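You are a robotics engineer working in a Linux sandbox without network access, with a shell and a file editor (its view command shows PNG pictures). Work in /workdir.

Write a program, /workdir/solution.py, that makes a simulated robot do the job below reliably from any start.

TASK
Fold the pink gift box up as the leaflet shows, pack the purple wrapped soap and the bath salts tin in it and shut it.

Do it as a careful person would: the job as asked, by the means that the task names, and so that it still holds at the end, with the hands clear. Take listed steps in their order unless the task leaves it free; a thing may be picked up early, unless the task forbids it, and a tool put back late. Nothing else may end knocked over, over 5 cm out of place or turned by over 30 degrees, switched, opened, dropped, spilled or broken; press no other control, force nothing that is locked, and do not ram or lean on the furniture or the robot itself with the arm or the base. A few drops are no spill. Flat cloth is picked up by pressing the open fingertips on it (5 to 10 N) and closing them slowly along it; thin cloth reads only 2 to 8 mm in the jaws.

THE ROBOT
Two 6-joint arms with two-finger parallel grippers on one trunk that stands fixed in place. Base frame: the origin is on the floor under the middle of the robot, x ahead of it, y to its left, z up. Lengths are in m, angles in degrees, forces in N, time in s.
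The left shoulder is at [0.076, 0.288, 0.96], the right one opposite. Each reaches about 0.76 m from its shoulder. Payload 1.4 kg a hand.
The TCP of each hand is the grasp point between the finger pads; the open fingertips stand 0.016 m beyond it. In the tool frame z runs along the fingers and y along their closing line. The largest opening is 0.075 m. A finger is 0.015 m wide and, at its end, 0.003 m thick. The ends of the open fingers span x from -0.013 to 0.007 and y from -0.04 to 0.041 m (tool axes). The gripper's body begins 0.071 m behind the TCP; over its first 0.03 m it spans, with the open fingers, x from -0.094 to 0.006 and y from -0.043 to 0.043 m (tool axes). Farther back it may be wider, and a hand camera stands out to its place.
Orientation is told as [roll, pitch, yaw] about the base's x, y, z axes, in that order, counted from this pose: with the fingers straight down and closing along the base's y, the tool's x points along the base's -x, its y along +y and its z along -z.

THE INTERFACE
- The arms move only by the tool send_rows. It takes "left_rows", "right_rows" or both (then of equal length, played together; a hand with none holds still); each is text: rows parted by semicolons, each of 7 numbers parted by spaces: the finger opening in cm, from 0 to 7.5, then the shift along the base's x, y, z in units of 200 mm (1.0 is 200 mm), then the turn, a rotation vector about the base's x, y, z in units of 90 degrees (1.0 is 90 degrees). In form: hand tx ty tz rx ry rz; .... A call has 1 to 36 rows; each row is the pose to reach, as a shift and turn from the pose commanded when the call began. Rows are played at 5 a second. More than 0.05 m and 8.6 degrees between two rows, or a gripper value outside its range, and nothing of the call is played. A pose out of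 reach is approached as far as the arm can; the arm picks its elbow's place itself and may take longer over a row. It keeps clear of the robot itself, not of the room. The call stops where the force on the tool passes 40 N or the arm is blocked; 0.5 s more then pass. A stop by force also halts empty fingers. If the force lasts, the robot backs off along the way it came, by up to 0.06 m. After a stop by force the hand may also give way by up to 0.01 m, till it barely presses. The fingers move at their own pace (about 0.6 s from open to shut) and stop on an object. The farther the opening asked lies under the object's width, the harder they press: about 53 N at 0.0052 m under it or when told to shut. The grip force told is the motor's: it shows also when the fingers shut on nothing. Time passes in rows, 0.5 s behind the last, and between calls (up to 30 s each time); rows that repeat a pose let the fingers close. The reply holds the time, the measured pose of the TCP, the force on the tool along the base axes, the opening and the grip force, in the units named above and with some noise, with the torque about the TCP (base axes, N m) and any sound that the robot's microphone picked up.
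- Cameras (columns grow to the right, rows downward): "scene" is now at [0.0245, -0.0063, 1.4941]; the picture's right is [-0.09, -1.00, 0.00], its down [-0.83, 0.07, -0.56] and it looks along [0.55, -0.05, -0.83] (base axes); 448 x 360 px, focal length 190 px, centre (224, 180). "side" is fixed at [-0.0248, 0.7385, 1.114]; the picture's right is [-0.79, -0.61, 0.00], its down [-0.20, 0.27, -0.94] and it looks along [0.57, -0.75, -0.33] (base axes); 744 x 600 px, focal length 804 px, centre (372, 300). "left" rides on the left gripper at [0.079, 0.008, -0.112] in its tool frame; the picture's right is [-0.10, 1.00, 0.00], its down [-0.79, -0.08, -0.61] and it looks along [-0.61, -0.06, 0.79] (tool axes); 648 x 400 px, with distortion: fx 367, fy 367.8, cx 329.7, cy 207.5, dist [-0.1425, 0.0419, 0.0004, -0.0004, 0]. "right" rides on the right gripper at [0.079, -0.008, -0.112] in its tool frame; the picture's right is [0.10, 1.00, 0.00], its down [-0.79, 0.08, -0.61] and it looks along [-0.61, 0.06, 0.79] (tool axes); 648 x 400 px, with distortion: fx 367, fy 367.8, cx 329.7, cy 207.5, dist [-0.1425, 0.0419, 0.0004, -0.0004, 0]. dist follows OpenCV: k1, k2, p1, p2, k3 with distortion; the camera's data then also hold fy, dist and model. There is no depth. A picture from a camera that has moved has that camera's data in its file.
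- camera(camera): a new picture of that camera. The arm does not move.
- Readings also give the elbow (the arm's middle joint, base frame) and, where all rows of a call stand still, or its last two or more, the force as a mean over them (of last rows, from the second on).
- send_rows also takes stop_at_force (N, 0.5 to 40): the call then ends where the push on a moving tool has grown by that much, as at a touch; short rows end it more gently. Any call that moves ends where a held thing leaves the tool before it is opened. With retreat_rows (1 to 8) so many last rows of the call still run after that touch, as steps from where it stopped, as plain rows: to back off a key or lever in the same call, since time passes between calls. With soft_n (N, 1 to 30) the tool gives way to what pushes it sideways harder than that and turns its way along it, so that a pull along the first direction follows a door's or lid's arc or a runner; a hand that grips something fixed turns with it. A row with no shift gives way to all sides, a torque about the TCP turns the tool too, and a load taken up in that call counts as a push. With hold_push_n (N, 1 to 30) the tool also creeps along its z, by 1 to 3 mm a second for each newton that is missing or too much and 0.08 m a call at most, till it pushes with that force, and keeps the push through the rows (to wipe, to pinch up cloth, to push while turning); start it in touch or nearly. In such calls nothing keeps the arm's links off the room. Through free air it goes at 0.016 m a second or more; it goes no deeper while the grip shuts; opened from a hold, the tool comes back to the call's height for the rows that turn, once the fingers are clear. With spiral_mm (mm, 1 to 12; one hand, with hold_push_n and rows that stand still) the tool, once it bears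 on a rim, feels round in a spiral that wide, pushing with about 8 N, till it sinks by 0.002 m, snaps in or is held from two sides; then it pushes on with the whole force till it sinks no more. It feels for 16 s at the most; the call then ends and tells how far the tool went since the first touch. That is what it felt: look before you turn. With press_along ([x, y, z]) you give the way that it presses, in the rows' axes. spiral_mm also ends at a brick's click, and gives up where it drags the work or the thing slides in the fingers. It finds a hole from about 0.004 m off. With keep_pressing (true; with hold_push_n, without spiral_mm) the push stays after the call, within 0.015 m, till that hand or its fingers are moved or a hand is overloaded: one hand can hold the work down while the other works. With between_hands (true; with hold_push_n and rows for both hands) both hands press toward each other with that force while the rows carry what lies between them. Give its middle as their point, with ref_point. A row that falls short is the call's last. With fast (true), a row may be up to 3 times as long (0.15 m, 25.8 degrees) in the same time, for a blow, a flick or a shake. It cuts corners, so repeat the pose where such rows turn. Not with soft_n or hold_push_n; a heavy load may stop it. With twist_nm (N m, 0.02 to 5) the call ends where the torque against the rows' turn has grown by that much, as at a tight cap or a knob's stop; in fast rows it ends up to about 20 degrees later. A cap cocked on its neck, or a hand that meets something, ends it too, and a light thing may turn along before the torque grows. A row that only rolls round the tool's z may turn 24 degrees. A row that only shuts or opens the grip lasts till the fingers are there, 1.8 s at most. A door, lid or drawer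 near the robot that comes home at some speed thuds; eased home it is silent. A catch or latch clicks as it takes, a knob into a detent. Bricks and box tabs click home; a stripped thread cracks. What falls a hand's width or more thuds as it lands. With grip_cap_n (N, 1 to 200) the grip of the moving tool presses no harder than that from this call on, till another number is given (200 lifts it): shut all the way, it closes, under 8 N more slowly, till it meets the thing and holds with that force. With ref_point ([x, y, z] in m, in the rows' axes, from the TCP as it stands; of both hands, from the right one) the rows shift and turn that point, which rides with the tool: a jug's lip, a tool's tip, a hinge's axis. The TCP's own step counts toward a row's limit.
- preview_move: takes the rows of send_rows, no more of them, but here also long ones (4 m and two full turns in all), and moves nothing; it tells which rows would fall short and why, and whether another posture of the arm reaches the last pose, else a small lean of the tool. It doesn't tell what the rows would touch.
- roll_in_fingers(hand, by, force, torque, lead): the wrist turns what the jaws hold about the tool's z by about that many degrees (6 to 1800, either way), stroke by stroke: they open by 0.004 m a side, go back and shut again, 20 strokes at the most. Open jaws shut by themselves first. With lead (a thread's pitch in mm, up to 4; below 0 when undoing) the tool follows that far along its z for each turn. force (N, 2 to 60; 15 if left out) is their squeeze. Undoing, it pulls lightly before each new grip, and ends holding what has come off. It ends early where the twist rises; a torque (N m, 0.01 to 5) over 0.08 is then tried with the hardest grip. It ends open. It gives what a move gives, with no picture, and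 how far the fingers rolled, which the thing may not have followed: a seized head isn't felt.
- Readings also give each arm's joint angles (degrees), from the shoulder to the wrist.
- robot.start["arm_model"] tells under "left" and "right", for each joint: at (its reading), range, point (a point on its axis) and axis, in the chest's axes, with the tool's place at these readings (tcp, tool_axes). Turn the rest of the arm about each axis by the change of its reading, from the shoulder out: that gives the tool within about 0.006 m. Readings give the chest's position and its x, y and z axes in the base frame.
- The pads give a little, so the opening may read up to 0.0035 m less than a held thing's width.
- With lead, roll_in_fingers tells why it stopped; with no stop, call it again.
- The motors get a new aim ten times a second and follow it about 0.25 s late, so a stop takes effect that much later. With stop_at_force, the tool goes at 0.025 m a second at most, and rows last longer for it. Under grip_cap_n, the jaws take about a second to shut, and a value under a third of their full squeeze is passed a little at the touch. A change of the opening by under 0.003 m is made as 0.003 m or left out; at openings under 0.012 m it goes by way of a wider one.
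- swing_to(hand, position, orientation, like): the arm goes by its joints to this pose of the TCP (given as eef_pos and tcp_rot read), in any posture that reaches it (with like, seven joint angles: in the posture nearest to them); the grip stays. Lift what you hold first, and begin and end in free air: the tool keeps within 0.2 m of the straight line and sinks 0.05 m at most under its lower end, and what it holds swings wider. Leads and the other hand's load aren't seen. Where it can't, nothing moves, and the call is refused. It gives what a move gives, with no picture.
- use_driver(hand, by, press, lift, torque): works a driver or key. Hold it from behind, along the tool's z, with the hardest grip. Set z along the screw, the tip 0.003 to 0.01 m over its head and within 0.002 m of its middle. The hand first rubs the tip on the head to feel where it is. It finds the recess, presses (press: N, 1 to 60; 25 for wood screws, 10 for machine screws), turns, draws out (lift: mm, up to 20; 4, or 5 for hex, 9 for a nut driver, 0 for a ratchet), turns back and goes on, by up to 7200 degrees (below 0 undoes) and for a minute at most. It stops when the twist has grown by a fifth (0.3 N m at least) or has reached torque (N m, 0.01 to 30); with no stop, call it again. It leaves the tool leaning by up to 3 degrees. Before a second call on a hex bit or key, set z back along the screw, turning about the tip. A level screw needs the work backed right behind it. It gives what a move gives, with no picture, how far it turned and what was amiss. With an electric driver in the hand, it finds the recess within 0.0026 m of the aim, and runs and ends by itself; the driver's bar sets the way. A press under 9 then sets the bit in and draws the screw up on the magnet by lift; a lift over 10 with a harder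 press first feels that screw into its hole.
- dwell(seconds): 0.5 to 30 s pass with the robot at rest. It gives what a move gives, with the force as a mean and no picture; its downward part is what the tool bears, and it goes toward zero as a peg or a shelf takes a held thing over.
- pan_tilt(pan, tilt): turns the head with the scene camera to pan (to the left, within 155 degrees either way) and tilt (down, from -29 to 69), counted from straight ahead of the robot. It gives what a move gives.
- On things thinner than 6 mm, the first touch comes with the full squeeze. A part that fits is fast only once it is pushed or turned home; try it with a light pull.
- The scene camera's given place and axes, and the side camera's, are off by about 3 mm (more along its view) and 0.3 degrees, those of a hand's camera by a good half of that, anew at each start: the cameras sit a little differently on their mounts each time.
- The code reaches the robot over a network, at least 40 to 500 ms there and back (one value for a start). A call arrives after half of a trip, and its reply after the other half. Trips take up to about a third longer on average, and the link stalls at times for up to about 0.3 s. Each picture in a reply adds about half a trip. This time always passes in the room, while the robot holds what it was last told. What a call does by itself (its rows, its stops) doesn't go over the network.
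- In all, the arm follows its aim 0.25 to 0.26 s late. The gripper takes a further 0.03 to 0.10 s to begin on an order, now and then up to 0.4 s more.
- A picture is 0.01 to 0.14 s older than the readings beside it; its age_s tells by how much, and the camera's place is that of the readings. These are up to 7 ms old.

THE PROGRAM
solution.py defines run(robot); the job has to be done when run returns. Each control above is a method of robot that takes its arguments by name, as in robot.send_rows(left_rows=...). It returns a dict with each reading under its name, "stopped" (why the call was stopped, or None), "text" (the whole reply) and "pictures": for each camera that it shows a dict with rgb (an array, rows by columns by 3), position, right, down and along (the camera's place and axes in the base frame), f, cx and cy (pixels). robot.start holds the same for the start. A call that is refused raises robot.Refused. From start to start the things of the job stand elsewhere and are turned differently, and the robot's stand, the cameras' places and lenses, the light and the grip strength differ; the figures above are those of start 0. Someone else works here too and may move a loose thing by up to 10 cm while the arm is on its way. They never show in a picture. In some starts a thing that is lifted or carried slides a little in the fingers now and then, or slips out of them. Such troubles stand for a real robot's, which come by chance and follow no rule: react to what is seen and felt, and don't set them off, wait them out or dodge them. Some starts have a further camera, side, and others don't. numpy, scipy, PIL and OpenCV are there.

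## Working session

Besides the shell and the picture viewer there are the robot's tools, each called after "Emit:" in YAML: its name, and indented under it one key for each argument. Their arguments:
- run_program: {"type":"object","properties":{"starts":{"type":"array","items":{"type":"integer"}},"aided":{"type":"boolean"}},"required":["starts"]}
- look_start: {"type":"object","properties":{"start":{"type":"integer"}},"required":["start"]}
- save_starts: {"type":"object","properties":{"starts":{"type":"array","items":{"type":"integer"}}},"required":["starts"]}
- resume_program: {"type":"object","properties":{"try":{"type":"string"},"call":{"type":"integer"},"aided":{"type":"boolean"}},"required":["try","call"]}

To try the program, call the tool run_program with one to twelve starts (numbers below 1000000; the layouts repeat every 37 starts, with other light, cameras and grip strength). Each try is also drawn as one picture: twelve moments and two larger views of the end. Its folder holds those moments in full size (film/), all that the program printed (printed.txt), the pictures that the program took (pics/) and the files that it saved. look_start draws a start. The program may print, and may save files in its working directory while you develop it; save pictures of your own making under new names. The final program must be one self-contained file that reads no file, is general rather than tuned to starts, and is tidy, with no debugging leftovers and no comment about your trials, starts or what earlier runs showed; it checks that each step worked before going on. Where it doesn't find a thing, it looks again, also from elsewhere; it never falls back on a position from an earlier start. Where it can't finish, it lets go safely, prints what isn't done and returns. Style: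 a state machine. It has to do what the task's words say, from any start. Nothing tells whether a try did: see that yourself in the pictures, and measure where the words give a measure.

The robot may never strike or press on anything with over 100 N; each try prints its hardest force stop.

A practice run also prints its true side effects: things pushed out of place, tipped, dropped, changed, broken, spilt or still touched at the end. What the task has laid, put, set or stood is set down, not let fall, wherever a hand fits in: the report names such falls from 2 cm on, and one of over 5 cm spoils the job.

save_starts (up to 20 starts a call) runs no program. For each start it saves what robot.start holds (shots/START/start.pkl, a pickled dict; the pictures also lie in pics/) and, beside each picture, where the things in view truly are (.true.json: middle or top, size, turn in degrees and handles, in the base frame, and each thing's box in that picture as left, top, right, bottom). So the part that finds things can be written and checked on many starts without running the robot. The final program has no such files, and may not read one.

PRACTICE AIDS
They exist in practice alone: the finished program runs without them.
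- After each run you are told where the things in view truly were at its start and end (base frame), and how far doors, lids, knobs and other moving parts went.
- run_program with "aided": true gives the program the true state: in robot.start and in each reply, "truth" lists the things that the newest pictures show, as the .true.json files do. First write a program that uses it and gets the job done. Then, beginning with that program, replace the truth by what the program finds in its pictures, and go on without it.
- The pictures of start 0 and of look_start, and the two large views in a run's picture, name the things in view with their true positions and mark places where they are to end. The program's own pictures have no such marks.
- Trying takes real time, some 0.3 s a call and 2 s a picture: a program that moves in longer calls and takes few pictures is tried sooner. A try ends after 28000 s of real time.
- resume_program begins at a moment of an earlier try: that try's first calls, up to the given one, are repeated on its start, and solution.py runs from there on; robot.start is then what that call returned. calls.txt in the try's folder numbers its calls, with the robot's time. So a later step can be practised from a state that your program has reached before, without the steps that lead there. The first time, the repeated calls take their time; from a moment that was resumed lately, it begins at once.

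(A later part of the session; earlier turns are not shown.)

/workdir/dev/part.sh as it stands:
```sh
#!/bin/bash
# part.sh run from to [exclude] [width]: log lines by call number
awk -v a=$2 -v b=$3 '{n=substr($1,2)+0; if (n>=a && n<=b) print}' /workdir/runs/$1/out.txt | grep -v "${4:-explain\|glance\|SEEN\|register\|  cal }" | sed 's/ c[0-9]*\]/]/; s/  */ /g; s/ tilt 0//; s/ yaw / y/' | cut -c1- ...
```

```bash
cd /workdir; for x in "22 237 315" "8 387 425" "13 252 290"; do set -- $x; echo "=== $1"; dev/part.sh 090_start$1 $2 $3 '' 150 | grep -v "take:\|sett:" | cut -d' ' -f1,3- | head -50; done
```

```text
=== 22
[237 TRUE 402,186,722 y41.0 rs=78 rfe=62 rbe=87 ls=78 lfe=61 lbe=88
[237 == WORK roll the front wall in right flip=1 tilt=-30 y=-30 cost=0.73 | left side=right side flip=-1 tilt=0.00 y=20.00 cost=0.01
[243 do:788 l miss 2,2,1 w2 p 0,0,-2 F -5,0,0 400,182,722 rs=72
[246 do:797 l miss 0,1,2 w2 p 0,0,-2 F 4,-1,1 399,184,733 t=9 bw=9 rs=73
[247 do:798 r miss -2,4,2 w0 F 5,1,-2 398,185,733
[248 do:799 l miss 1,-1,3 w2 p 0,0,-10 F -4,2,9 398,188,728 y=40.0 t=5 fw=6 wt=3 iw=3 rs=77 bw=0
[249 do:800 r miss 5,-3,-1 w0 p -1,2,1 F -2,-4,-1 397,188,722 t=0 fw=69 wt=9 iw=8 rs=72 rfe=82 ls=68 lfe=80
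[250 do:801 l miss 1,0,3 w2 p 0,0,-10 F 3,1,9 fw=70 wt=8 rs=87 rfe=88 lfe=81
[251 do:802 r miss -25,31,-9 w54 p 0,0,-5 F 3,-6,9 394,195,721 y=37.0 fw=69 wt=30 iw=14 rs=88 lfe=80
[252 do:805 r miss -30,35,-13 w54 p 0,0,-5 F 3,-7,10 fw=71 wt=33 iw=13 lfe=81
[253 do:808 r miss -30,35,1 w54 p 0,0,-2 F 2,-6,-1 
[254 do:805 r miss -30,35,-11 w54 p 0,0,-5 F 5,-6,10 wt=35 iw=11
[255 do:808 r miss -30,35,2 w54 p 0,0,-2 F 2,-6,-1 
[256 do:805 r miss -29,37,-10 w54 p 0,0,-8 F 2,-7,14 wt=36 iw=10
[257 do:808 r miss -30,36,3 w54 p 0,0,-2 F 4,-6,0 394,195,722
[258 do:805 r miss -28,37,-9 w54 p 0,0,-12 F 5,-5,18 394,195,721 wt=38 iw=8
[259 do:808 r miss -29,36,2 w54 p 0,0,-2 F 5,-3,-2 394,195,722
[260 do:805 r miss -27,38,-9 w54 p 0,0,-16 F 4,-7,17 394,195,721
[261 do:808 r miss -29,37,3 w54 p 0,0,-2 F 5,-3,-1 394,194,722
[262 do:805 r miss -27,38,-9 w54 p 0,0,-20 F 4,-6,19 394,194,721 wt=39
[263 do:808 r miss -28,37,2 w54 p 0,0,-2 F 6,-2,-1 394,194,722
[264 do:805 r miss -28,37,-20 w52 p 0,0,-5 F 3,-9,16 394,194,721
[265 do:808 r miss -29,38,-7 w54 p 0,0,-2 F 4,-4,3 394,194,722
[266 do:805 r miss -28,36,-20 w51 p 0,0,-5 F 2,-8,14 394,194,721
[267 do:808 r miss -29,38,-6 w54 p 0,0,-2 F 0,-9,2 394,194,722 wt=40 iw=7
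[268 do:805 r miss -27,36,-20 w50 p 0,0,-8 F 0,-10,17 iw=8
[269 do:808 r miss -30,38,-7 w55 p 0,0,-2 F 2,-6,3 wt=41 iw=7
[270 do:805 r miss -27,37,-19 w51 p 0,0,-12 F 1,-9,21 y=38.0 wt=42 iw=6
[271 do:808 r miss -30,38,-7 w54 p 0,0,-2 F 4,-8,3 wt=43 iw=5
[272 do:805 r miss -26,36,-19 w50 p 0,0,-16 F 0,-9,20 393,194,722 wt=42 iw=6
[273 do:808 r miss -31,41,1 w55 p 0,0,-2 F 2,-8,-3 wt=41 iw=9
[274 do:805 r miss -27,40,-12 w51 p 0,0,-20 F 3,-7,17 y=37.0 wt=40
[275 do:808 r miss -31,41,1 w54 p 0,0,-2 F 2,-6,0 
[276 do:805 r miss -27,38,-23 w43 p 0,0,-5 F 3,-9,16 y=38.0
[277 do:808 r miss -30,41,-9 w54 p 0,0,-2 F 1,-8,2 393,195,722 y=37.0
[278 do:805 r miss -28,38,-23 w44 p 0,0,-5 F 2,-10,15 393,194,722 y=38.0
[279 do:808 r miss -30,41,-9 w53 p 0,0,-2 F 4,-5,3 393,195,722 wt=41
[280 do:805 r miss -27,39,-22 w43 p 0,0,-8 F 2,-9,18 fw=70 wt=40
[281 do:808 r miss -30,41,-8 w54 p 0,0,-2 F 3,-6,3 fw=71 wt=41
[282 do:805 r miss -28,40,-18 w44 p 0,0,-12 F 1,-9,19 iw=10
[283 do:808 r miss -32,42,-5 w53 p 0,0,-2 F 3,-7,2 
[284 do:805 r miss -29,40,-15 w44 p 0,0,-16 F 2,-10,20 
[285 do:808 r miss -32,42,-2 w53 p 0,0,-2 F 1,-10,0 393,197,722 y=37.0 iw=11
[286 do:805 r miss -28,41,-13 w43 p 0,0,-20 F 3,-8,19 393,196,722
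[287 do:808 r miss -32,43,-1 w54 p 0,0,-2 F 6,-4,0 393,197,722 wt=42
[288 do:805 r miss -27,37,-23 w36 p 0,0,-5 F 0,-8,15 392,196,722 y=38.0
[289 do:808 r miss -32,42,-9 w49 p 0,0,-2 F 1,-9,1 392,197,722 y=37.0
[290 do:805 r miss -29,36,-22 w36 p 0,0,-5 F 4,-7,16 392,196,722 y=38.0 wt=41
[291 do:808 r miss -33,41,-7 w49 p 0,0,-2 F 1,-9,1 392,198,722 y=37.0 wt=42
[292 do:805 r miss -29,37,-18 w36 p 0,0,-8 F 1,-10,17 392,197,722 y=38.0 iw=10
=== 8
[387 TRUE 370,261,722 y33.0 rs=70 rfe=63 rbe=88 ls=72 lfe=63 lbe=86
[387 == WORK roll the front wall in right flip=1 tilt=-30 y=-15 cost=0.63 | left side=right side flip=1 tilt=20.00 y=10.00 cost=0.14
[393 do:788 l miss 0,0,2 w2 p 0,0,-2 F 2,4,0 371,261,721 t=0 rs=72
[396 do:797 l miss 1,-2,4 w2 p 0,0,-2 F 0,-1,3 370,263,732 y=33.0 t=9 bw=8 rs=73
[397 do:798 r miss -2,4,1 w0 F 1,1,1 369,264,732 t=8
[398 do:799 l miss 3,-4,3 w2 p 0,0,-10 F -2,2,6 369,265,727 t=4 fw=7 wt=4 iw=3 rs=76 bw=0
[399 do:800 r miss 3,-6,-4 w0 p -1,2,1 F -3,-6,0 368,265,723 t=1 fw=71 wt=9 iw=8 rs=74 rfe=83 ls=66 lfe=81
[400 do:801 l miss 3,-4,4 w2 p 0,0,-10 F 2,3,8 368,264,722 t=0 fw=72 wt=8 iw=7 rs=88 rfe=88
[401 do:802 r miss 3,-1,-5 w55 p 0,0,-5 F 0,-2,7 368,264,721 fw=90 wt=62 iw=15 rfe=90 ls=78 lfe=116
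[402 do:805 r miss 3,-2,-8 w54 p 0,0,-5 F -1,-4,8 fw=91 wt=67 iw=19 ls=83 lfe=119
[403 do:808 r miss -1,-1,-2 w55 p 0,0,-2 F 3,5,2 368,264,722 fw=90 wt=62 iw=14 ls=81 lfe=106
[404 do:805 r miss 3,-2,-3 w55 p 0,0,-5 F 0,0,7 368,264,721 wt=70 iw=24 ls=87
[405 do:805 r miss 3,-2,0 w52 p 0,0,-5 F 2,1,5 368,264,722 wt=79 iw=37 rs=89 ls=88 lfe=94
[406 do:805 r miss 7,-2,8 w45 p 0,0,-5 F 0,2,3 t=1 wt=89 iw=46 ls=89 lfe=93
[407 do:805 r miss 8,2,11 w37 p 0,0,-5 F 0,2,3 369,264,723 wt=90 iw=58 lfe=92
[408 do:810 r miss 5,6,6 w9 p 0,0,-4 F -1,0,2 369,264,721 t=0 wt=72 iw=108 rs=88 ls=88 lfe=90
[409 do:811 r miss 4,6,6 w9 F 1,2,-1 369,264,722
[410 drag:714 r miss 4,6,6 w9 F 1,2,-1 
[411 drag:715 r miss 6,7,8 w9 p 0,0,-26 F -1,-1,8 369,264,721
[412 drag:716 r miss -1,-1,-1 w9 F -5,-6,1 369,264,722 wt=73
[413 let_:482 r miss -1,-1,-2 w30 F 2,4,0 369,264,721 wt=72 iw=107
[414 let_:483 r miss -1,0,2 w30 F 0,0,0 369,264,722 iw=106
[415 let_:482 l miss 6,-1,4 w22 F 1,1,-1 rs=90 rbe=87
[416 let_:483 l miss 1,-1,2 w22 F 0,0,-2 
=== 13
[252 TRUE 390,242,722 y16.0 rs=80 rfe=62 rbe=87 ls=76 lfe=63 lbe=88
[252 == WORK roll the front wall in right flip=1 tilt=-30 y=-15 cost=0.64 | left side=right side flip=1 tilt=0.00 y=20.00 cost=0.02
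[258 do:788 l miss 2,-1,2 w2 p 0,0,-2 F -5,0,3 390,241,722 rs=73
[261 do:797 l miss 0,-1,3 w2 p 0,0,-2 F 3,0,1 390,242,733 t=9 bw=9
[262 do:798 r miss -2,7,5 w0 F -2,-4,2 390,246,732
[263 do:799 l miss 2,-6,4 w2 p 0,0,-10 F -4,2,9 388,247,729 y=15.0 t=5 fw=8 wt=4 iw=4 rs=78 bw=0
[264 do:800 r miss 3,-6,-2 w0 p -1,2,1 F -3,-6,-1 388,247,722 t=0 fw=73 wt=9 iw=8 rs=72 rfe=84 ls=67 lfe=82
[265 do:801 l miss 2,-5,4 w2 p 0,0,-10 F 3,4,7 fw=74 wt=8 iw=7 rs=88 rfe=88
[266 do:802 r miss 1,5,-2 w54 p 0,0,-5 F 1,0,6 388,247,721 fw=91 wt=71 iw=14 rfe=90 ls=84 lfe=114
[267 do:805 r miss 0,6,3 w54 p 0,0,-5 F 2,2,6 fw=90 wt=90 iw=21 rs=89 ls=89 lfe=93
[268 do:805 r miss 0,2,1 w52 p 0,0,-5 F 1,0,6 388,247,722 wt=93 iw=28 ls=90 lfe=92
[269 do:805 r miss 4,-3,9 w45 p 0,0,-5 F 0,0,4 388,246,722 y=16.0 wt=94 iw=39 rs=90 lfe=91
[270 do:805 r miss 2,2,10 w37 p 0,0,-5 F 2,5,3 388,246,721 fw=88 wt=93 iw=58 rs=89 ls=89 lfe=90
[271 do:810 r miss 1,5,4 w9 p 0,0,-4 F 0,2,2 389,247,721 fw=90 wt=70 iw=110 ls=88
[272 do:811 r miss 1,4,3 w9 F 2,4,-1 389,247,722
[273 drag:714 r miss 1,4,3 w9 F 1,4,-1 389,246,722
[274 drag:715 r miss 3,5,6 w9 p 0,0,-26 F 0,0,9 389,246,721
[275 drag:716 r miss -3,0,-2 w9 F -1,-2,0 389,246,722
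[276 let_:482 r miss -2,-2,-3 w30 F 2,3,0 389,246,721 fw=89 iw=96
[277 let_:483 r miss -3,-5,-1 w30 F 3,5,0 fw=83 wt=57 iw=70 rfe=89 lfe=89
[278 let_:482 l miss 5,-1,4 w22 F 1,0,-2 389,246,722 wt=56 rs=88
[279 let_:483 l miss 2,-2,1 w22 F 3,1,-2 389,245,722
[287 stopped: stopped in row 3 (right hand): the held thing left the tool; the commanded pose is now the
```

```bash
cd /workdir; for r in 089_start11 089_start20 086_start0 089_start22 090_start26 090_start21 090_start3; do echo "=== $r"; grep -n "WORK roll" runs/$r/out.txt | head -3 | cut -c1-190; awk '/WORK roll/{f=1} f&&/ w[0-9] | w1[0-9] /&&/ r miss/&&/iw=(9|1)[0-9][0-9]? /{c=7} c>0{print; c--}' runs/$r/out.txt | grep -v "explain\|glance\|SEEN\|register\|  cal " | sed 's/ c[0-9]*\]/]/; s/  */ /g; s/ tilt 0//; s/ yaw / y/' | cut -d' ' -f1,3- | cut -c1-130 | head -12; done; dev/part.sh 090_start8 416 428 'explain\|  cal ' 150
```

```text
=== 089_start11
252:[240 t693 c24] == WORK roll the front wall in right flip=1 tilt=15 y=15 cost=0.35 | left side=left side flip=-1 tilt=-20.00 y=-20.00 cost=0.11
[259 do:761 r miss -4,1,-3 w14 p 0,0,-4 F 2,1,4 397,149,721 wt=71 iw=100 rs=89
[260 do:762 r miss -2,3,-4 w8 F 2,1,1 397,148,721 wt=73 iw=108 rs=88 ls=89
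[261 let_:469 r miss -3,2,-3 w30 F -2,-2,0 wt=75 iw=104
[262 let_:470 r miss 2,2,2 w30 F 0,0,-2 wt=76 iw=103
[263 let_:469 l miss 0,-1,2 w22 F -2,0,0 397,148,722 ls=92 lbe=86
[264 let_:470 l miss 0,-1,-1 w22 F 0,0,-1 
=== 089_start20
291:[266 t864 c31] == WORK roll the front wall in right flip=1 tilt=-30 y=-30 cost=0.52 | left side=right side flip=-1 tilt=40.00 y=0.00 cost=0.22
[285 do:761 r miss 4,3,5 w9 p 0,0,-4 F 0,1,5 507,183,721 wt=75 iw=105 rs=88 ls=88
[286 do:762 r miss 3,3,4 w8 F 3,3,3 rs=89 ls=89
[287 let_:469 r miss 1,1,3 w30 F 1,0,2 507,183,722 wt=76 iw=103 rs=88 ls=88
[288 let_:470 r miss -1,0,1 w30 F 4,2,0 507,183,721
[289 let_:469 l miss 3,-1,4 w22 F 2,1,-2 506,182,722
[290 let_:470 l miss 1,0,1 w22 F 4,0,0 
[344 do:856 r miss 0,1,3 w0 F 0,-1,-2 519,121,771 t=44 iw=95 bw=44 rbe=90
[345 do:857 l miss 0,0,0 w0 F 0,0,-2 
[347 TRUE 519,121,771 y25.0 tilt 44 fw=90 wt=85 iw=95 bw=44 rs=89 rfe=90 rbe=90 ls=89 lfe=90 lbe=90
[347 == CARRY for fold the right wing left side=right side flip=-1 tilt=-1.89 y=0.00 cost=0.01 -> 584,102,771 y69.4 bas
=== 086_start0
270:[260 t755 c41] == WORK roll the front wall in right flip=1 tilt=0 y=0 cost=0.03 | left side=left side flip=1 tilt=-40.00 y=-20.00 cost=0.24
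297:[289 t818 c49] == WORK roll the front wall in right flip=1 tilt=0 y=0 cost=0.03 | left side=left side flip=1 tilt=-40.00 y=-20.00 cost=0.24
324:[319 t888 c58] == WORK roll the front wall in right flip=1 tilt=0 y=0 cost=0.02 | left side=left side flip=1 tilt=-40.00 y=-20.00 cost=0.24
=== 089_start22
283:[265 t843 c34] == WORK roll the front wall in right flip=1 tilt=0 y=0 cost=0.03 | left side=left side flip=1 tilt=-40.00 y=-10.00 cost=0.30
320:[306 t945 c57] == WORK roll the front wall in right flip=1 tilt=0 y=0 cost=0.03 | left side=left side flip=1 tilt=-40.00 y=-20.00 cost=0.26
348:[337 t1029 c71] == WORK roll the front wall in right flip=1 tilt=0 y=0 cost=0.03 | left side=left side flip=1 tilt=-40.00 y=-20.00 cost=0.26
[293 do:761 r miss 1,4,13 w9 p 0,0,-4 F 4,3,-1 425,77,722 y=1.0 fw=90 wt=70 iw=110 rs=88
[294 do:762 r miss 1,4,12 w9 F 4,3,-3 
[295 let_:469 r miss 2,2,13 w30 F -1,0,0 425,77,721 y=0.0 fw=89 iw=96
[296 let_:470 r miss 1,4,1 w30 F 0,0,-2 fw=52 wt=49 iw=59 rs=81 rfe=81 lfe=87
[297 let_:469 l miss 2,-4,4 w22 F -2,1,0 425,77,722 fw=51 wt=48 iw=58 rs=80 rfe=79 ls=80 lfe=79
[298 let_:470 l miss -2,0,0 w22 F 0,0,-1 427,78,722
[326 do:761 r miss 0,10,9 w8 p 0,0,-4 F 4,3,3 wt=84 iw=101 rs=78 rfe=82
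[327 do:762 r miss 1,10,8 w0 F -1,-1,0 425,78,722 fw=16 iw=100 rfe=85 lfe=90
[328 let_:469 r miss 1,4,6 w30 F 0,0,1 425,78,721 fw=13 wt=83 iw=101 rs=77 rfe=76 lfe=89
[329 let_:470 r miss 1,5,2 w30 F -1,0,-1 fw=17 wt=82 iw=100 rs=73 rfe=79 lfe=90
[330 let_:469 l miss 6,-5,10 w22 F 1,-1,-1 425,78,722 wt=79 iw=98 rs=68 rfe=85 ls=79 lfe=92
[331 let_:470 l miss -2,0,-1 w22 F -1,-1,-2 428,79,722 y=-1.0 ls=78
=== 090_start26
303:[279 t800 c24] == WORK roll the front wall in right flip=1 tilt=-30 y=-30 cost=0.73 | left side=right side flip=-1 tilt=20.00 y=20.00 cost=0.10
=== 090_start21
295:[288 t810 c38] == WORK roll the front wall in right flip=1 tilt=0 y=0 cost=0.02 | left side=left side flip=1 tilt=-40.00 y=-20.00 cost=0.28
=== 090_start3
298:[286 t885 c28] == WORK roll the front wall in right flip=1 tilt=-30 y=-15 cost=0.64 | left side=right side flip=1 tilt=0.00 y=20.00 cost=0.05
325:[314 t952 c40] == WORK roll the front wall in right flip=1 tilt=-30 y=-15 cost=0.64 | left side=right side flip=1 tilt=0.00 y=20.00 cost=0.46
363:[357 t1087 c66] == WORK roll the front wall in right flip=1 tilt=-30 y=-15 cost=0.61 | left side=right side flip=1 tilt=20.00 y=10.00 cost=0.15
[338 do:810 r miss 3,4,7 w8 p 0,0,-4 F 1,3,3 402,225,721 wt=69 iw=111 ls=88 lfe=90
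[339 do:811 r miss 2,4,6 w8 F -1,-1,0 402,225,722
[340 drag:714 r miss 2,4,6 w8 F -1,-1,-1 402,224,722
[341 drag:715 r miss 4,6,9 w8 p 0,0,-26 F 2,3,10 402,224,721
[342 drag:716 r miss -2,0,-2 w8 F -3,-5,3 402,224,722
[343 let_:482 r miss -1,-1,-2 w30 F -2,-2,2 402,224,721 fw=89 wt=70 iw=98
[344 let_:483 r miss 0,-5,-1 w30 F 3,4,0 fw=83 wt=56 iw=70 rfe=89 lfe=89
[386 drag:715 r miss 10,55,9 w2 p 0,0,-26 F 0,-6,14 460,169,722 wt=7 iw=94 lfe=37
[387 drag:716 r miss -3,3,-3 w2 F -4,-5,2 wt=10 iw=91 ls=71 lfe=38
[388 let_:482 r miss -3,9,-5 w30 F 2,0,1 460,168,722 iw=72 lfe=41
[389 let_:483 r miss -2,-1,4 w30 F 3,0,1 459,166,722 fw=7 wt=13 iw=73 rs=89 ls=70 lfe=48
[390 let_:482 l miss -19,15,-23 w22 F 0,0,-1 458,166,722 fw=12 iw=72 rs=80
[416 t1098] let_:483 l miss 1,-1,2 w22 F 0,0,-2 
[427 t1162] PRINT Setback: the box is lost
```

```bash
cd /workdir; awk '{n=substr($1,2)+0; if (n>=414 && n<=446) print}' runs/090_start8/out.txt | cut -c1-200 | head -40; ls runs/090_start8 | grep -E "_(41[6-9]|42[0-9])" | tr '\n' ' '
```

```text
[414 t1095 c54]     let_:483 r miss -1,0,2 w30  F 0,0,0 369,264,722 iw=106
[415 t1097 c54]     let_:482 l miss 6,-1,4 w22  F 1,1,-1 rs=90 rbe=87
[416 t1098 c54]     let_:483 l miss 1,-1,2 w22  F 0,0,-2 
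[417 t1098 c56]   explain 1 n 103/117 share 0.88 score 2982 missed [] | 369,267,722 yaw 34.4 fw=88 wt=81 iw=109 rs=91 rfe=83 rbe=87 ls=86 lfe=93 lbe=85
[419 t1103 c63]   explain 2 n 29/98 share 0.30 score 3185 missed ['iw', 'rs', 'rbe', 'lfe', 'lw'] | 309,257,722 yaw 4.2 fw=56 wt=33 iw=51 rs=71 rfe=97 rbe=88 ls=99 lfe=63 lbe=85
[421 t1112 c74]   explain 3 n 64/251 share 0.25 score 4423 missed ['fw', 'iw', 'flap', 'rs', 'ls', 'lw'] | 283,278,722 yaw 5.4 fw=85 wt=-4 iw=89 rs=92 rfe=85 rbe=87 ls=96 lfe=90 lbe=85
[423 t1127 c88]   explain 4 n 52/217 share 0.24 score 5382 missed ['iw', 'flap', 'rs', 'ls', 'lbe', 'lw'] | 279,277,721 yaw 5.7 fw=56 wt=50 iw=8 rs=88 rfe=85 rbe=88 ls=75 lfe=71 lbe=85
[425 t1145 c102]   explain 4 n 66/369 share 0.18 score 5369 missed ['fw', 'iw', 'lid', 'flap', 'rs', 'rbe', 'rw', 'ls', 'lbe', 'lw'] | 279,278,721 yaw 6.0 fw=69 wt=3 iw=4 rs=77 rfe=77 rbe=88 ls=74 lfe
[427 t1162 c117]   explain 4 n 37/380 share 0.10 score 4445 missed ['base', 'fw', 'iw', 'lid', 'flap', 'rs', 'rfe', 'rbe', 'rw', 'ls', 'lbe', 'lw'] | 334,303,721 yaw 27.1 fw=53 wt=-7 iw=-5 rs=91 rfe=9
[427 t1162 c117] PRINT Setback: the box is lost
[431 t1187 c122] SURVEY 375,-243,721 yaw -165.3 fw=88 wt=81 iw=109 rs=91 rfe=83 rbe=87 ls=86 lfe=93 lbe=85 | true 314,-360,875 yaw -3.0 tilt 27 fw=90 wt=55 iw=122 bw=-2 lid=-2 rs=89 rfe=90 rbe=87 ls=8
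[433 t1198 c126]   explain 1 n 26/79 share 0.33 score 2046 missed ['ls', 'lfe', 'lw'] | 378,-238,721 yaw -131.2 fw=90 wt=84 iw=111 rs=98 rfe=88 rbe=87 ls=72 lfe=66 lbe=85
[435 t1209 c133]   explain 2 n 14/220 share 0.06 score 2425 missed ['fw', 'wt', 'iw', 'flap', 'rs', 'ls', 'lw'] | 389,-267,721 yaw -143.1 fw=49 wt=36 iw=48 rs=84 rfe=67 rbe=88 ls=80 lfe=72 lbe=85
[437 t1219 c144]   explain 3 n 15/295 share 0.05 score 920 missed ['iw', 'bw', 'lid', 'flap', 'rs', 'rbe', 'rw', 'ls', 'lw'] | 441,-155,722 yaw 156.1 fw=76 wt=6 iw=110 rs=86 rfe=67 rbe=87 ls=87 lfe=54
[439 t1233 c158]   explain 4 n 8/353 share 0.02 score 1881 missed ['base', 'bw', 'lid', 'flap', 'rs', 'rbe', 'rw', 'lbe', 'lw'] | 319,-105,722 yaw -110.8 fw=-6 wt=-6 iw=-6 rs=98 rfe=67 rbe=87 ls=66 lf
[440 t1251 c158]   stopped: stopped in row 20 (right hand): the held thing left the tool; the commanded pose is now th
[443 t1253 c172]   explain 4 n 38/398 share 0.10 score 2577 missed ['base', 'iw', 'bw', 'lid', 'flap', 'rs', 'rbe', 'rw', 'ls', 'lbe', 'lw'] | 349,-116,721 yaw -113.8 fw=12 wt=2 iw=107 rs=98 rfe=88 rb
[445 t1270 c186]   explain 4 n 43/386 share 0.11 score 6509 missed ['base', 'fw', 'bw', 'flap', 'rs', 'rfe', 'rw', 'ls', 'lfe', 'lbe', 'lw'] | 356,-121,721 yaw -111.3 fw=16 wt=4 rs=66 rfe=68 rbe=88 ls
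[445 t1270 c186] PRINT Setback: the box is lost
```

```bash
cd /workdir; cat src/60_bench.py; cat src/80_job.py
```

```text
# ---------------------------------------------------------------- keeping track of the box

WOBBLE = 0.002, 0.5
RANGES = {name: (-6, 120) for name in PANELS}


def convincing(fit):
    return fit.count > 50 and fit.share > 0.6 and not fit.missed


class Bench:
    """The workplace: the arms, the furniture, the box as it was last seen, and the looking that keeps them known."""

    def __init__(self, rig):
        self.rig, self.arms, self.planner = rig, rig.arms, None
        self.box, self.gifts = Box(np.eye(4)), gifts()
        # Hinges that rest on the table or are locked, and the ranges of those that were moved since the last look.
        self.fixed, self.unsure, self.guesses = dict(self.box.angle), {}, []
        self.pressed, self.hunted = 0, None
        self.random = np.random.default_rng(0)

    def survey(self, pan):
        """Finds the furniture and the box with the head's camera."""
        self.rig.call('pan_tilt', pan=pan, tilt=57)
        view = self.rig.picture()
        table, sure = find_table([view])
        leaflet, sure_too = find_leaflet([view], table)
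        view.hide(leaflet_corners(leaflet), 1)
        tray, _ = find_tray([view], table @ shift((0.18, -0.1, 0)), (0.18, 0.45))
        fit = max((find_box(view, box, table) for box in [self.box, *self.guesses]), key=lambda fit: fit.score)
        if min(sure, sure_too) < 0.4 or fit.count < 40 or fit.share < 0.4:
            raise Setback('the table, the leaflet or the box is not to be seen')
        self.planner, self.box = Planner(self.rig, table, leaflet, tray), self.box.at(fit.box.place)

    def travel(self, arm, pose, opening=None):
        """Takes an arm through free air to a pose."""
        arm.chain, arm.contact = arm.calibrated or arm.chain, TIP
        opening = arm.opening if opening is None else opening
        path = self.planner.path(arm, pose, max(opening, arm.width()), self.box)
        keys = [Key(pose, opening, NONE) for pose in arm.chain.poses(path)]
        if arm.load is not None:
            return arm.go(*keys, step=0.02, carrying=True)
        arm.go(*keys, step=0.04, turn_step=7.5, grip_cap_n=200)
        if arm.adrift and self.planner.free_room(arm, arm.goal[None], opening, self.box)[0] > 0.8:
            arm.swing(pose)

    def park(self, *arms):
        for arm in arms:
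            if steps_in(gap(arm.aim(), HOME[arm.hand]), 0.03, 10) > 1:
                self.travel(arm, HOME[arm.hand])

    def release(self):
        """Sets down what a hand carries, eases off, opens the fingers and backs both hands away from the card."""
        for arm in self.arms.values():
            with contextlib.suppress(Setback):
                if arm.load is not None and arm.width() > 0.03:
                    arm.go(raised(arm.aim(), TABLE + 0.006 - apply(arm.aim(), arm.load)[:, 2].min()), step=0.005, stop_at_force=8)
            arm.load = None
            if self.planner and self.planner.free_room(arm, arm.goal[None], arm.opening, self.box)[0] < 1:
                with contextlib.suppress(Setback):
                    arm.go(Key(arm.pose(), min(arm.width() + 0.015, 0.075), NONE), hold=2, grip_cap_n=200)
                with contextlib.suppress(Setback):
                    arm.go(raised(backed(arm.aim(), 0.04), 0.02), raised(backed(arm.aim(), 0.04), 0.05), step=0.012)

    def clear_hands(self):
        for arm in self.arms.values():
            with contextlib.suppress(Setback):
                self.park(arm)

    def locked(self):
        """Whether the front wall stands and both its tabs have clicked, or it has borne pressing thrice. It then holds the sides too."""
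        if self.box.angle['front wall'] < 80:
            self.rig.clicks = self.pressed = 0
        if self.rig.clicks + self.pressed < 3 or not self.pressed:
            return False
        self.fixed.update(zip(FRONT, (89.5, 86, 93)), **dict.fromkeys(FRONT_EARS, 90), **dict.fromkeys(SIDES, 89))
        self.box = self.box.bent(self.fixed)
        return True

    def holds(self, gift):
        x, y, _ = np.abs(apply(inv(self.box.place), gift.place[:3, 3]))
        return x < 0.06 and y < 0.045

    def find(self, gift):
        """Looks for a gift where it was, then on the tray, in the box and round these."""
        things, self.hunted = self.planner.things, None
        spots = [place[:3, 3] for place in (gift.place, things['tray'].pose, self.box.place) if place is not None]
        spots += [spots[-2] + d for d in ring(0.12, 5)] + [spots[-1] + d for d in ring(0.17, 5)]
        things.pop(gift.name, None)
        gift.place, gift.spot, views = None, None, []
        while spots:
            spot = np.r_[spots.pop(0)[:2], TABLE + 0.023]
            plans = [view for arm in self.arms.values() if arm.calibrated for view in self.viewpoints(arm, spot, 0.2, 0.3, 20)]
            if not plans:
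                continue
            views.append(self.take(max(plans, key=lambda view: 3 * self.shows(view, spot) - 0.12 * view.distance)))
            found = gift.find(views[-1:], spot, 0.2)
            if found is not None and self.shows(views[-1], found[:3, 3]) < 0.8 and gift.place is None:
                spots.insert(0, found[:3, 3])
                gift.place = found
            elif found is not None:
                gift.place = found
                if self.holds(gift):
                    gift.spot = apply(inv(self.box.place), found[:3, 3])
                else:
                    things[gift.name] = gift.block()
                return
        raise Setback(f'the {gift.name} is not to be seen')

    def shows(self, view, spot):
        """How well a view shows the surroundings of a spot: from 0 to 1."""
        pixels, depth = view.project(spot + ring(0.045, 12))
        unhidden = self.box.cast(view.pose[:3, 3], view.rays(pixels))[0] * depth < 1
        return np.mean(view.read(view.clear, pixels) * unhidden) * min(1, 0.3 + unit(view.pose[:3, 3] - spot)[2])

    def other(self, arm):
        return self.arms[OTHER[arm.hand]]

    def hinges(self, free=3.0):
        """How far each hinge may be from the angle that it is believed to have."""
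        return {name: 8.0 if name in self.unsure else 0.7 if name in self.fixed else free for name in PANELS}

    def expect(self, angles, *guesses, low=-30, high=30):
        """Notes the angles that hinges should have after a step, and others that they may have if it failed."""
        for name, angle in angles.items():
            self.fixed.pop(name, None)
            self.unsure[name] = max(min(angle + low, self.box.angle[name] - 6), -6), angle + high
        self.box, self.guesses = self.box.bent(angles), [self.box.bent(guess) for guess in guesses]

    def doubt(self, names):
        """Has the next look measure anew the hinges that carry these panels, unless they are fixed."""
        carriers = [name for name in PANELS if family(name) & set(names) and name not in self.fixed]
        self.expect({name: self.box.angle[name] for name in carriers})

    def approach(self, arm, pose, opening):
        """Brings a hand near the card, makes sure that the card is still there, and corrects the arm by what it sees."""
        self.travel(arm, pose, opening)
        self.glance(arm)

    def glance(self, arm):
        view = arm.picture()
        fit = refine([view], self.box, 0.0015, self.hinges(1.5), WOBBLE)
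        if fit.expected > 40 and fit.share < 0.45:
            self.doubt(fit.missed)
            raise Setback('the box is not as it was')
        arm.chain = arm.chain.adjusted(0, fit.views[0].pose @ inv(view.pose))
        self.box = fit.box.bent(self.fixed)

    def viewpoints(self, arm, target, near=0.17, far=0.32, count=40):
        """Postures in free air from which the arm's camera sees a point, and the views from them."""
        draw, n = self.random.uniform, 30 * count
        lean = np.radians(draw(0, 45, n)) * way(draw(0, 360, n))
        R = (Rotation.from_rotvec(np.c_[lean.real, lean.imag, np.zeros(n)]) * Rotation.from_rotvec(draw(0, 2 * np.pi, (n, 1)) * EZ)).as_matrix() @ DOWN
        spot = apply(arm.lens, np.c_[draw(-0.35, 0.35, n), draw(-0.35, -0.05, n), np.ones(n)] * draw(near, far, (n, 1)))
        poses = np.tile(np.eye(4), (n, 1, 1))
        poses[:, :3, :3], poses[:, :3, 3] = R, target - np.einsum('nij,nj->ni', R, spot)
        joints, ease = arm.chain.ease(poses)
        joints = joints[(ease > 0.5) & (poses[:, 2, 3] > TABLE + 0.09)][:3 * count]
        if len(joints):
            joints = joints[self.planner.free_room(arm, joints, 0.075, self.box) > 1.2][:count]
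        return [self.view_from(arm, posture) for posture in joints]

    @staticmethod
    def view_from(arm, joints):
        view = copy.copy(arm.sight)
        view.arm, view.joints, view.pose = arm, joints, arm.chain.poses(joints)[0] @ arm.lens
        view.distance = np.abs(joints - arm.goal) @ [1, 1, 1, 0.5, 0.5, 0.3]
        return view

    def take(self, plan):
        """Takes the picture that a planned view stands for."""
        if plan.distance > 0.01:
            self.travel(plan.arm, plan.arm.chain.poses(plan.joints)[0], 0.0)
        return plan.arm.picture()

    def calibrate(self, arm):
        """Fits the offsets of an arm's joints, its place and its camera's mount to pictures of the box."""
        self.park(self.other(arm))
        seen, tried, values = [], [], np.zeros(18)
        for _ in range(14):
            target = self.box.rim[self.random.integers(len(RIM.point))] * 0.4 + self.box.rim.mean(0) * 0.6
            plans = self.viewpoints(arm, target, *((0.17, 0.32) if seen else (0.27, 0.38)))
            if not plans:
                continue
            plan = max(plans, key=lambda view: min(len(view.edges(self.box, 3).depth), 45 if seen else 999) / 30 - 0.15 * view.distance
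                       + min((np.linalg.norm((view.joints - joints) * [2, 2, 2, 1, 1, 0.5]) for joints in tried), default=0))
            tried.append(plan.joints)
            fit = self.register(self.take(plan), 0.03 if len(seen) > 1 else 0.07)
            if fit.count > 50 and fit.share > 0.65:
                seen.append(fit)
                values, misfits = fit_arm(arm, seen, values, self.box.place[:3, 3])
                if np.sum(misfits < 3) >= 8:
                    arm.calibrated = arm.chain
                    return
        arm.chain, arm.lens = arm.nominal, arm.mount
        raise Setback(f'the {arm.hand} arm could not be calibrated')

    def register(self, view, reach):
        """Fits the pose of a view that may be far off to the box."""
        found = copy.copy(view)
        found.pose = self.box.place @ inv(relocate([view], self.box, reach, 12).place) @ view.pose
        fits = [refine([start], self.box, 1e-5, self.hinges(1.0), (0.02, 4), (30, 20, 12, 8, 5, 3)) for start in (view, found)]
        return max(fits, key=lambda fit: fit.score)

    def look(self):
        """Takes pictures, each from where it tells the most, till the box is known again."""
        arms, views, known = [arm for arm in self.arms.values() if arm.calibrated], [], 0
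        for arm in arms:
            arm.chain = arm.calibrated
        wanted = np.r_[np.repeat([0.001, 0.001, 0.007], 1), np.radians([1.5 if name in self.unsure else 4 for name in PANELS])]
        prior = np.diag(spreads(0.02, self.hinges(), WOBBLE)[:OWN] ** -2.0)
        for attempt in range(6):
            moved = np.isin(RIM.panel, [PANELS.index(name) for name in self.unsure or PANELS])
            plans = [self.view_from(arm, arm.goal) for arm in arms if not views]
            plans += [view for arm in arms for view in self.viewpoints(arm, self.box.rim[moved].mean(0) * 0.6 + self.box.rim.mean(0) * 0.4, count=20)]
            if not plans:
                continue
            gains = [foreseen(view, self.box, WOBBLE) for view in plans]
            doubts = [np.sqrt(np.diag(np.linalg.inv(prior + known + gain))) for gain, _ in gains]
            worth = [np.log(min(count, 130) + 1) - np.log(np.maximum(doubt / wanted, 1)).sum() - 0.12 * view.distance - 0.3 * (view.distance > 0.01)
                     for view, doubt, (_, count) in zip(plans, doubts, gains)]
            views = views[-3:] + [self.take(plans[np.argmax(worth)])]
            known = known * 0.7 + gains[np.argmax(worth)][0]
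            fit = self.explain(views)
            if fit.count > 50 and fit.share > 0.6:
                self.box = fit.box.bent({name: angle for name, angle in self.fixed.items() if abs(fit.box.angle[name] - angle) < 12})
                if (convincing(fit) or attempt > 2) and (max((fit.doubt[name] for name in self.unsure), default=0) < 2.5 or attempt > 1):
                    self.fixed = {name: angle for name, angle in self.fixed.items() if self.box.angle[name] == angle}
                    self.unsure, self.guesses = {}, []
                    return
        raise Setback('the box is lost')

    def explain(self, views):
        """The state of the box that agrees best with the views."""
        def polished(box, slide=0.005):
            return refine(views, box, slide, self.hinges(), WOBBLE)

        def scanned(fit, ranges):
            box = fit.box
            for name in PANELS:
                if name in ranges:
                    box = scan(fit.views, box, name, *ranges[name])
            return max(fit, polished(box), key=lambda fit: fit.score)

        best, moving = polished(self.box), set().union(*map(family, self.unsure)) if len(self.unsure) < 3 else ()
        guesses = sorted(self.guesses, key=lambda guess: -sum(view.agreement(guess.at(best.box.place)) for view in best.views))
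        for reach, swing in ((0, 0), (0.03, 12), (0.13, 45)):
            for box in [self.box, *(guess.at(self.box.place) for guess in guesses[:3])]:
                fit = scanned(polished(relocate(views, box, reach, swing, skip=moving) if reach else box), self.unsure)
                best = max(best, fit, key=lambda fit: fit.score)
            if best.missed and best.share > 0.5:
                best = scanned(best, {name: RANGES[name] for name in best.missed
                                      if name not in ('base', 'wall top') and self.fixed.get(name) != 0})
            if convincing(best):
                break
        return best


def fit_arm(arm, fits, values, centre):
    """Sets the arm's calibration by the fitted poses of its views; gives the values and each view's misfit."""
    def use(x):
        arm.chain = arm.nominal.adjusted(x[:6], shift(x[12:15]) @ about(centre, x[15:]))
        arm.lens = frame(turn(x[9:12]), x[6:9]) @ arm.mount

    def misfits(x):
        use(x)
        return np.einsum('nij,nj->ni', weights, [gap(fit.views[0].pose, pose) for fit, pose in zip(fits, arm.chain.poses(joints) @ arm.lens)])

    joints, prior = np.array([fit.views[0].joints for fit in fits]), np.repeat([0.05, 0.05, 0.002, 0.005, 0.012, 0.015], 3)
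    unmodelled = np.diag(np.repeat([0.0008, 0.003], 3) ** 2)
    weights = np.array([np.linalg.inv(np.linalg.cholesky(fit.covariance[OWN:, OWN:] + unmodelled)) for fit in fits])
    values = least_squares(lambda x: np.r_[misfits(x).ravel(), x / prior], values, loss='soft_l1', f_scale=2, x_scale=prior).x
    return values, np.sqrt(np.mean(misfits(values) ** 2, 1))
# ---------------------------------------------------------------- the state machine

class Job:
    """Each state is a method that returns the next state."""

    def __init__(self, robot):
        self.bench = Bench(Rig(robot))
        self.tries, self.before, self.met = collections.Counter(), {}, set()
        self.skills, self.skill, self.picks, self.leg = [], None, None, None
        self.legs = self.setbacks = self.surveys = 0

    def run(self):
        state = self.start
        while state:
            try:
                state = state()
            except Setback as setback:
                print(f'Setback: {setback}')
                self.setbacks += 1
                state = self.give_up if self.setbacks > 30 else self.survey if state in (self.start, self.survey, self.look) else self.recover

    def start(self):
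        for arm in self.bench.arms.values():
            arm.swing(HOME[arm.hand])
        return self.survey

    def survey(self):
        bench = self.bench
        self.surveys += 1
        if self.surveys > 8:
            return self.give_up
        if bench.planner:
            bench.clear_hands()
        bench.survey((4, -12, 18)[(self.surveys - 1) % 3])
        if not any(arm.calibrated for arm in bench.arms.values()):
            bench.calibrate(bench.arms['left' if bench.box.place[1, 3] > 0 else 'right'])
        return self.look

    def look(self):
        self.bench.look()
        if self.bench.hunted:
            self.bench.find(self.bench.hunted)
        return self.choose

    def folded(self, name, good, fair, least, patience):
        """Whether a fold will do. It should rest at good. Fair is enough once a try adds nothing, and least when tries are spent."""
        angle, label = self.bench.box.angle[name], f'fold the {name}'
        stalled = label in self.before and angle < self.before[label].angle[name] + 2
        if angle >= (least if name in self.met or self.tries[label] >= patience else fair if stalled else good):
            self.met.add(name)
            return True
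        return False

    def open_steps(self):
        """The skills that would further the first step of the leaflet that is not done."""
        bench, angle = self.bench, self.bench.box.angle
        if not bench.locked():
            if angle['front wall'] >= 80:
                return [LockFront()]
            return ([Stroke(name) for name in SIDES if not self.folded(name, 75, 66, 55, 8)]
                    or [Ear(name, 112) for name in FRONT_EARS if not self.folded(name, 52, 46, 38, 2)]
                    + [Ear(name, 156) for name in BACK_EARS if not self.folded(name, 83, 75, 62, 2)]
                    or [RollFront()])
        on_lid = ([Stroke(name) for name in WINGS if not self.folded(name, 87, 83, 80, 9)]
                  or [Stroke(name) for name in ['flap'] if not self.folded(name, 50, 45, 40, 8)])
        if on_lid:
            return on_lid if angle['base'] > 25 else [RaiseBack()]
        if angle['base'] > 10:
            return [SetDown()]
        loose = [gift for gift in bench.gifts if gift.spot is None]
        for gift in loose:
            if gift.place is None:
                bench.find(gift)
        if loose:
            packs = [Pack(gift) for gift in loose]
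            return [pack for pack in packs if any(o.cost < 0.9 for o in pack.takes(bench))][:1] or [Pull(loose[0])]
        return [] if angle['back wall'] > 80 and angle['lid'] > 82 else [Shut()]

    def choose(self):
        bench = self.bench
        self.skills = self.open_steps()
        if not self.skills:
            return self.finish
        skills = [skill for skill in self.skills if self.tries[skill.label] < skill.PATIENCE]
        if not skills:
            return self.give_up
        skills = [skill for skill in skills if self.skill and skill.label == self.skill.label] or skills
        rated = []
        for skill in skills:
            plans = skill.plans(bench)
            bests = [bench.planner.best(roles) for roles in plans]
            rated.append((sum(min(cost, 9) for cost, _ in bests), bests[0][1], skill, plans))
        rated.sort(key=lambda entry: entry[0])
        cost, self.picks, self.skill, plans = rated[0]
        if cost > 0.5 * sum(map(len, plans)) and not isinstance(self.skill, Pull) and self.legs < (2 if self.picks else 6):
            grips = Carry().grips(bench.box)
            for later, (cost, _, skill, plans) in enumerate(rated):
                self.leg = bench.planner.station(bench.box, plans, grips, min(cost, 6) - 0.1) if not (later and self.picks) else None
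                if self.leg:
                    self.skill = skill
                    return self.carry
        if not self.picks:
            self.tries[self.skill.label] += 1
            raise Setback(f'no way to {self.skill.label}')
        return self.work

    def prepare(self, arms):
        """Calibrates the arms that are new to the work and parks the idle one. Tells whether the plan still holds."""
        new = [arm for arm in arms if not arm.calibrated]
        for arm in new:
            self.bench.calibrate(arm)
        self.bench.park(*(arm for arm in self.bench.arms.values() if arm is not arms[-1]))
        return not new

    def carry(self):
        if not self.prepare([self.leg.arm]):
            return self.choose
        self.legs += 1
        Carry().do(self.bench, self.leg)
        return self.look

    def work(self):
        if not self.prepare([o.arm for o in self.picks]):
            return self.choose
        self.legs = 0
        self.tries[self.skill.label] += 1
        self.before[self.skill.label] = self.bench.box
        self.skill.do(self.bench, *self.picks)
        return self.look

    def recover(self):
        self.bench.release()
        return self.look

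    def finish(self):
        self.bench.clear_hands()
        self.bench.rig.wait(20)
        self.bench.look()
        if self.open_steps():
            return self.choose
        self.bench.clear_hands()
        print('The box is folded, packed and shut.')

    def give_up(self):
        self.bench.release()
        self.bench.clear_hands()
        print('Not done:', ', '.join(skill.label for skill in self.skills) or 'finding the box', 'and all that follows.')


def run(robot):
    Job(robot).run()
```

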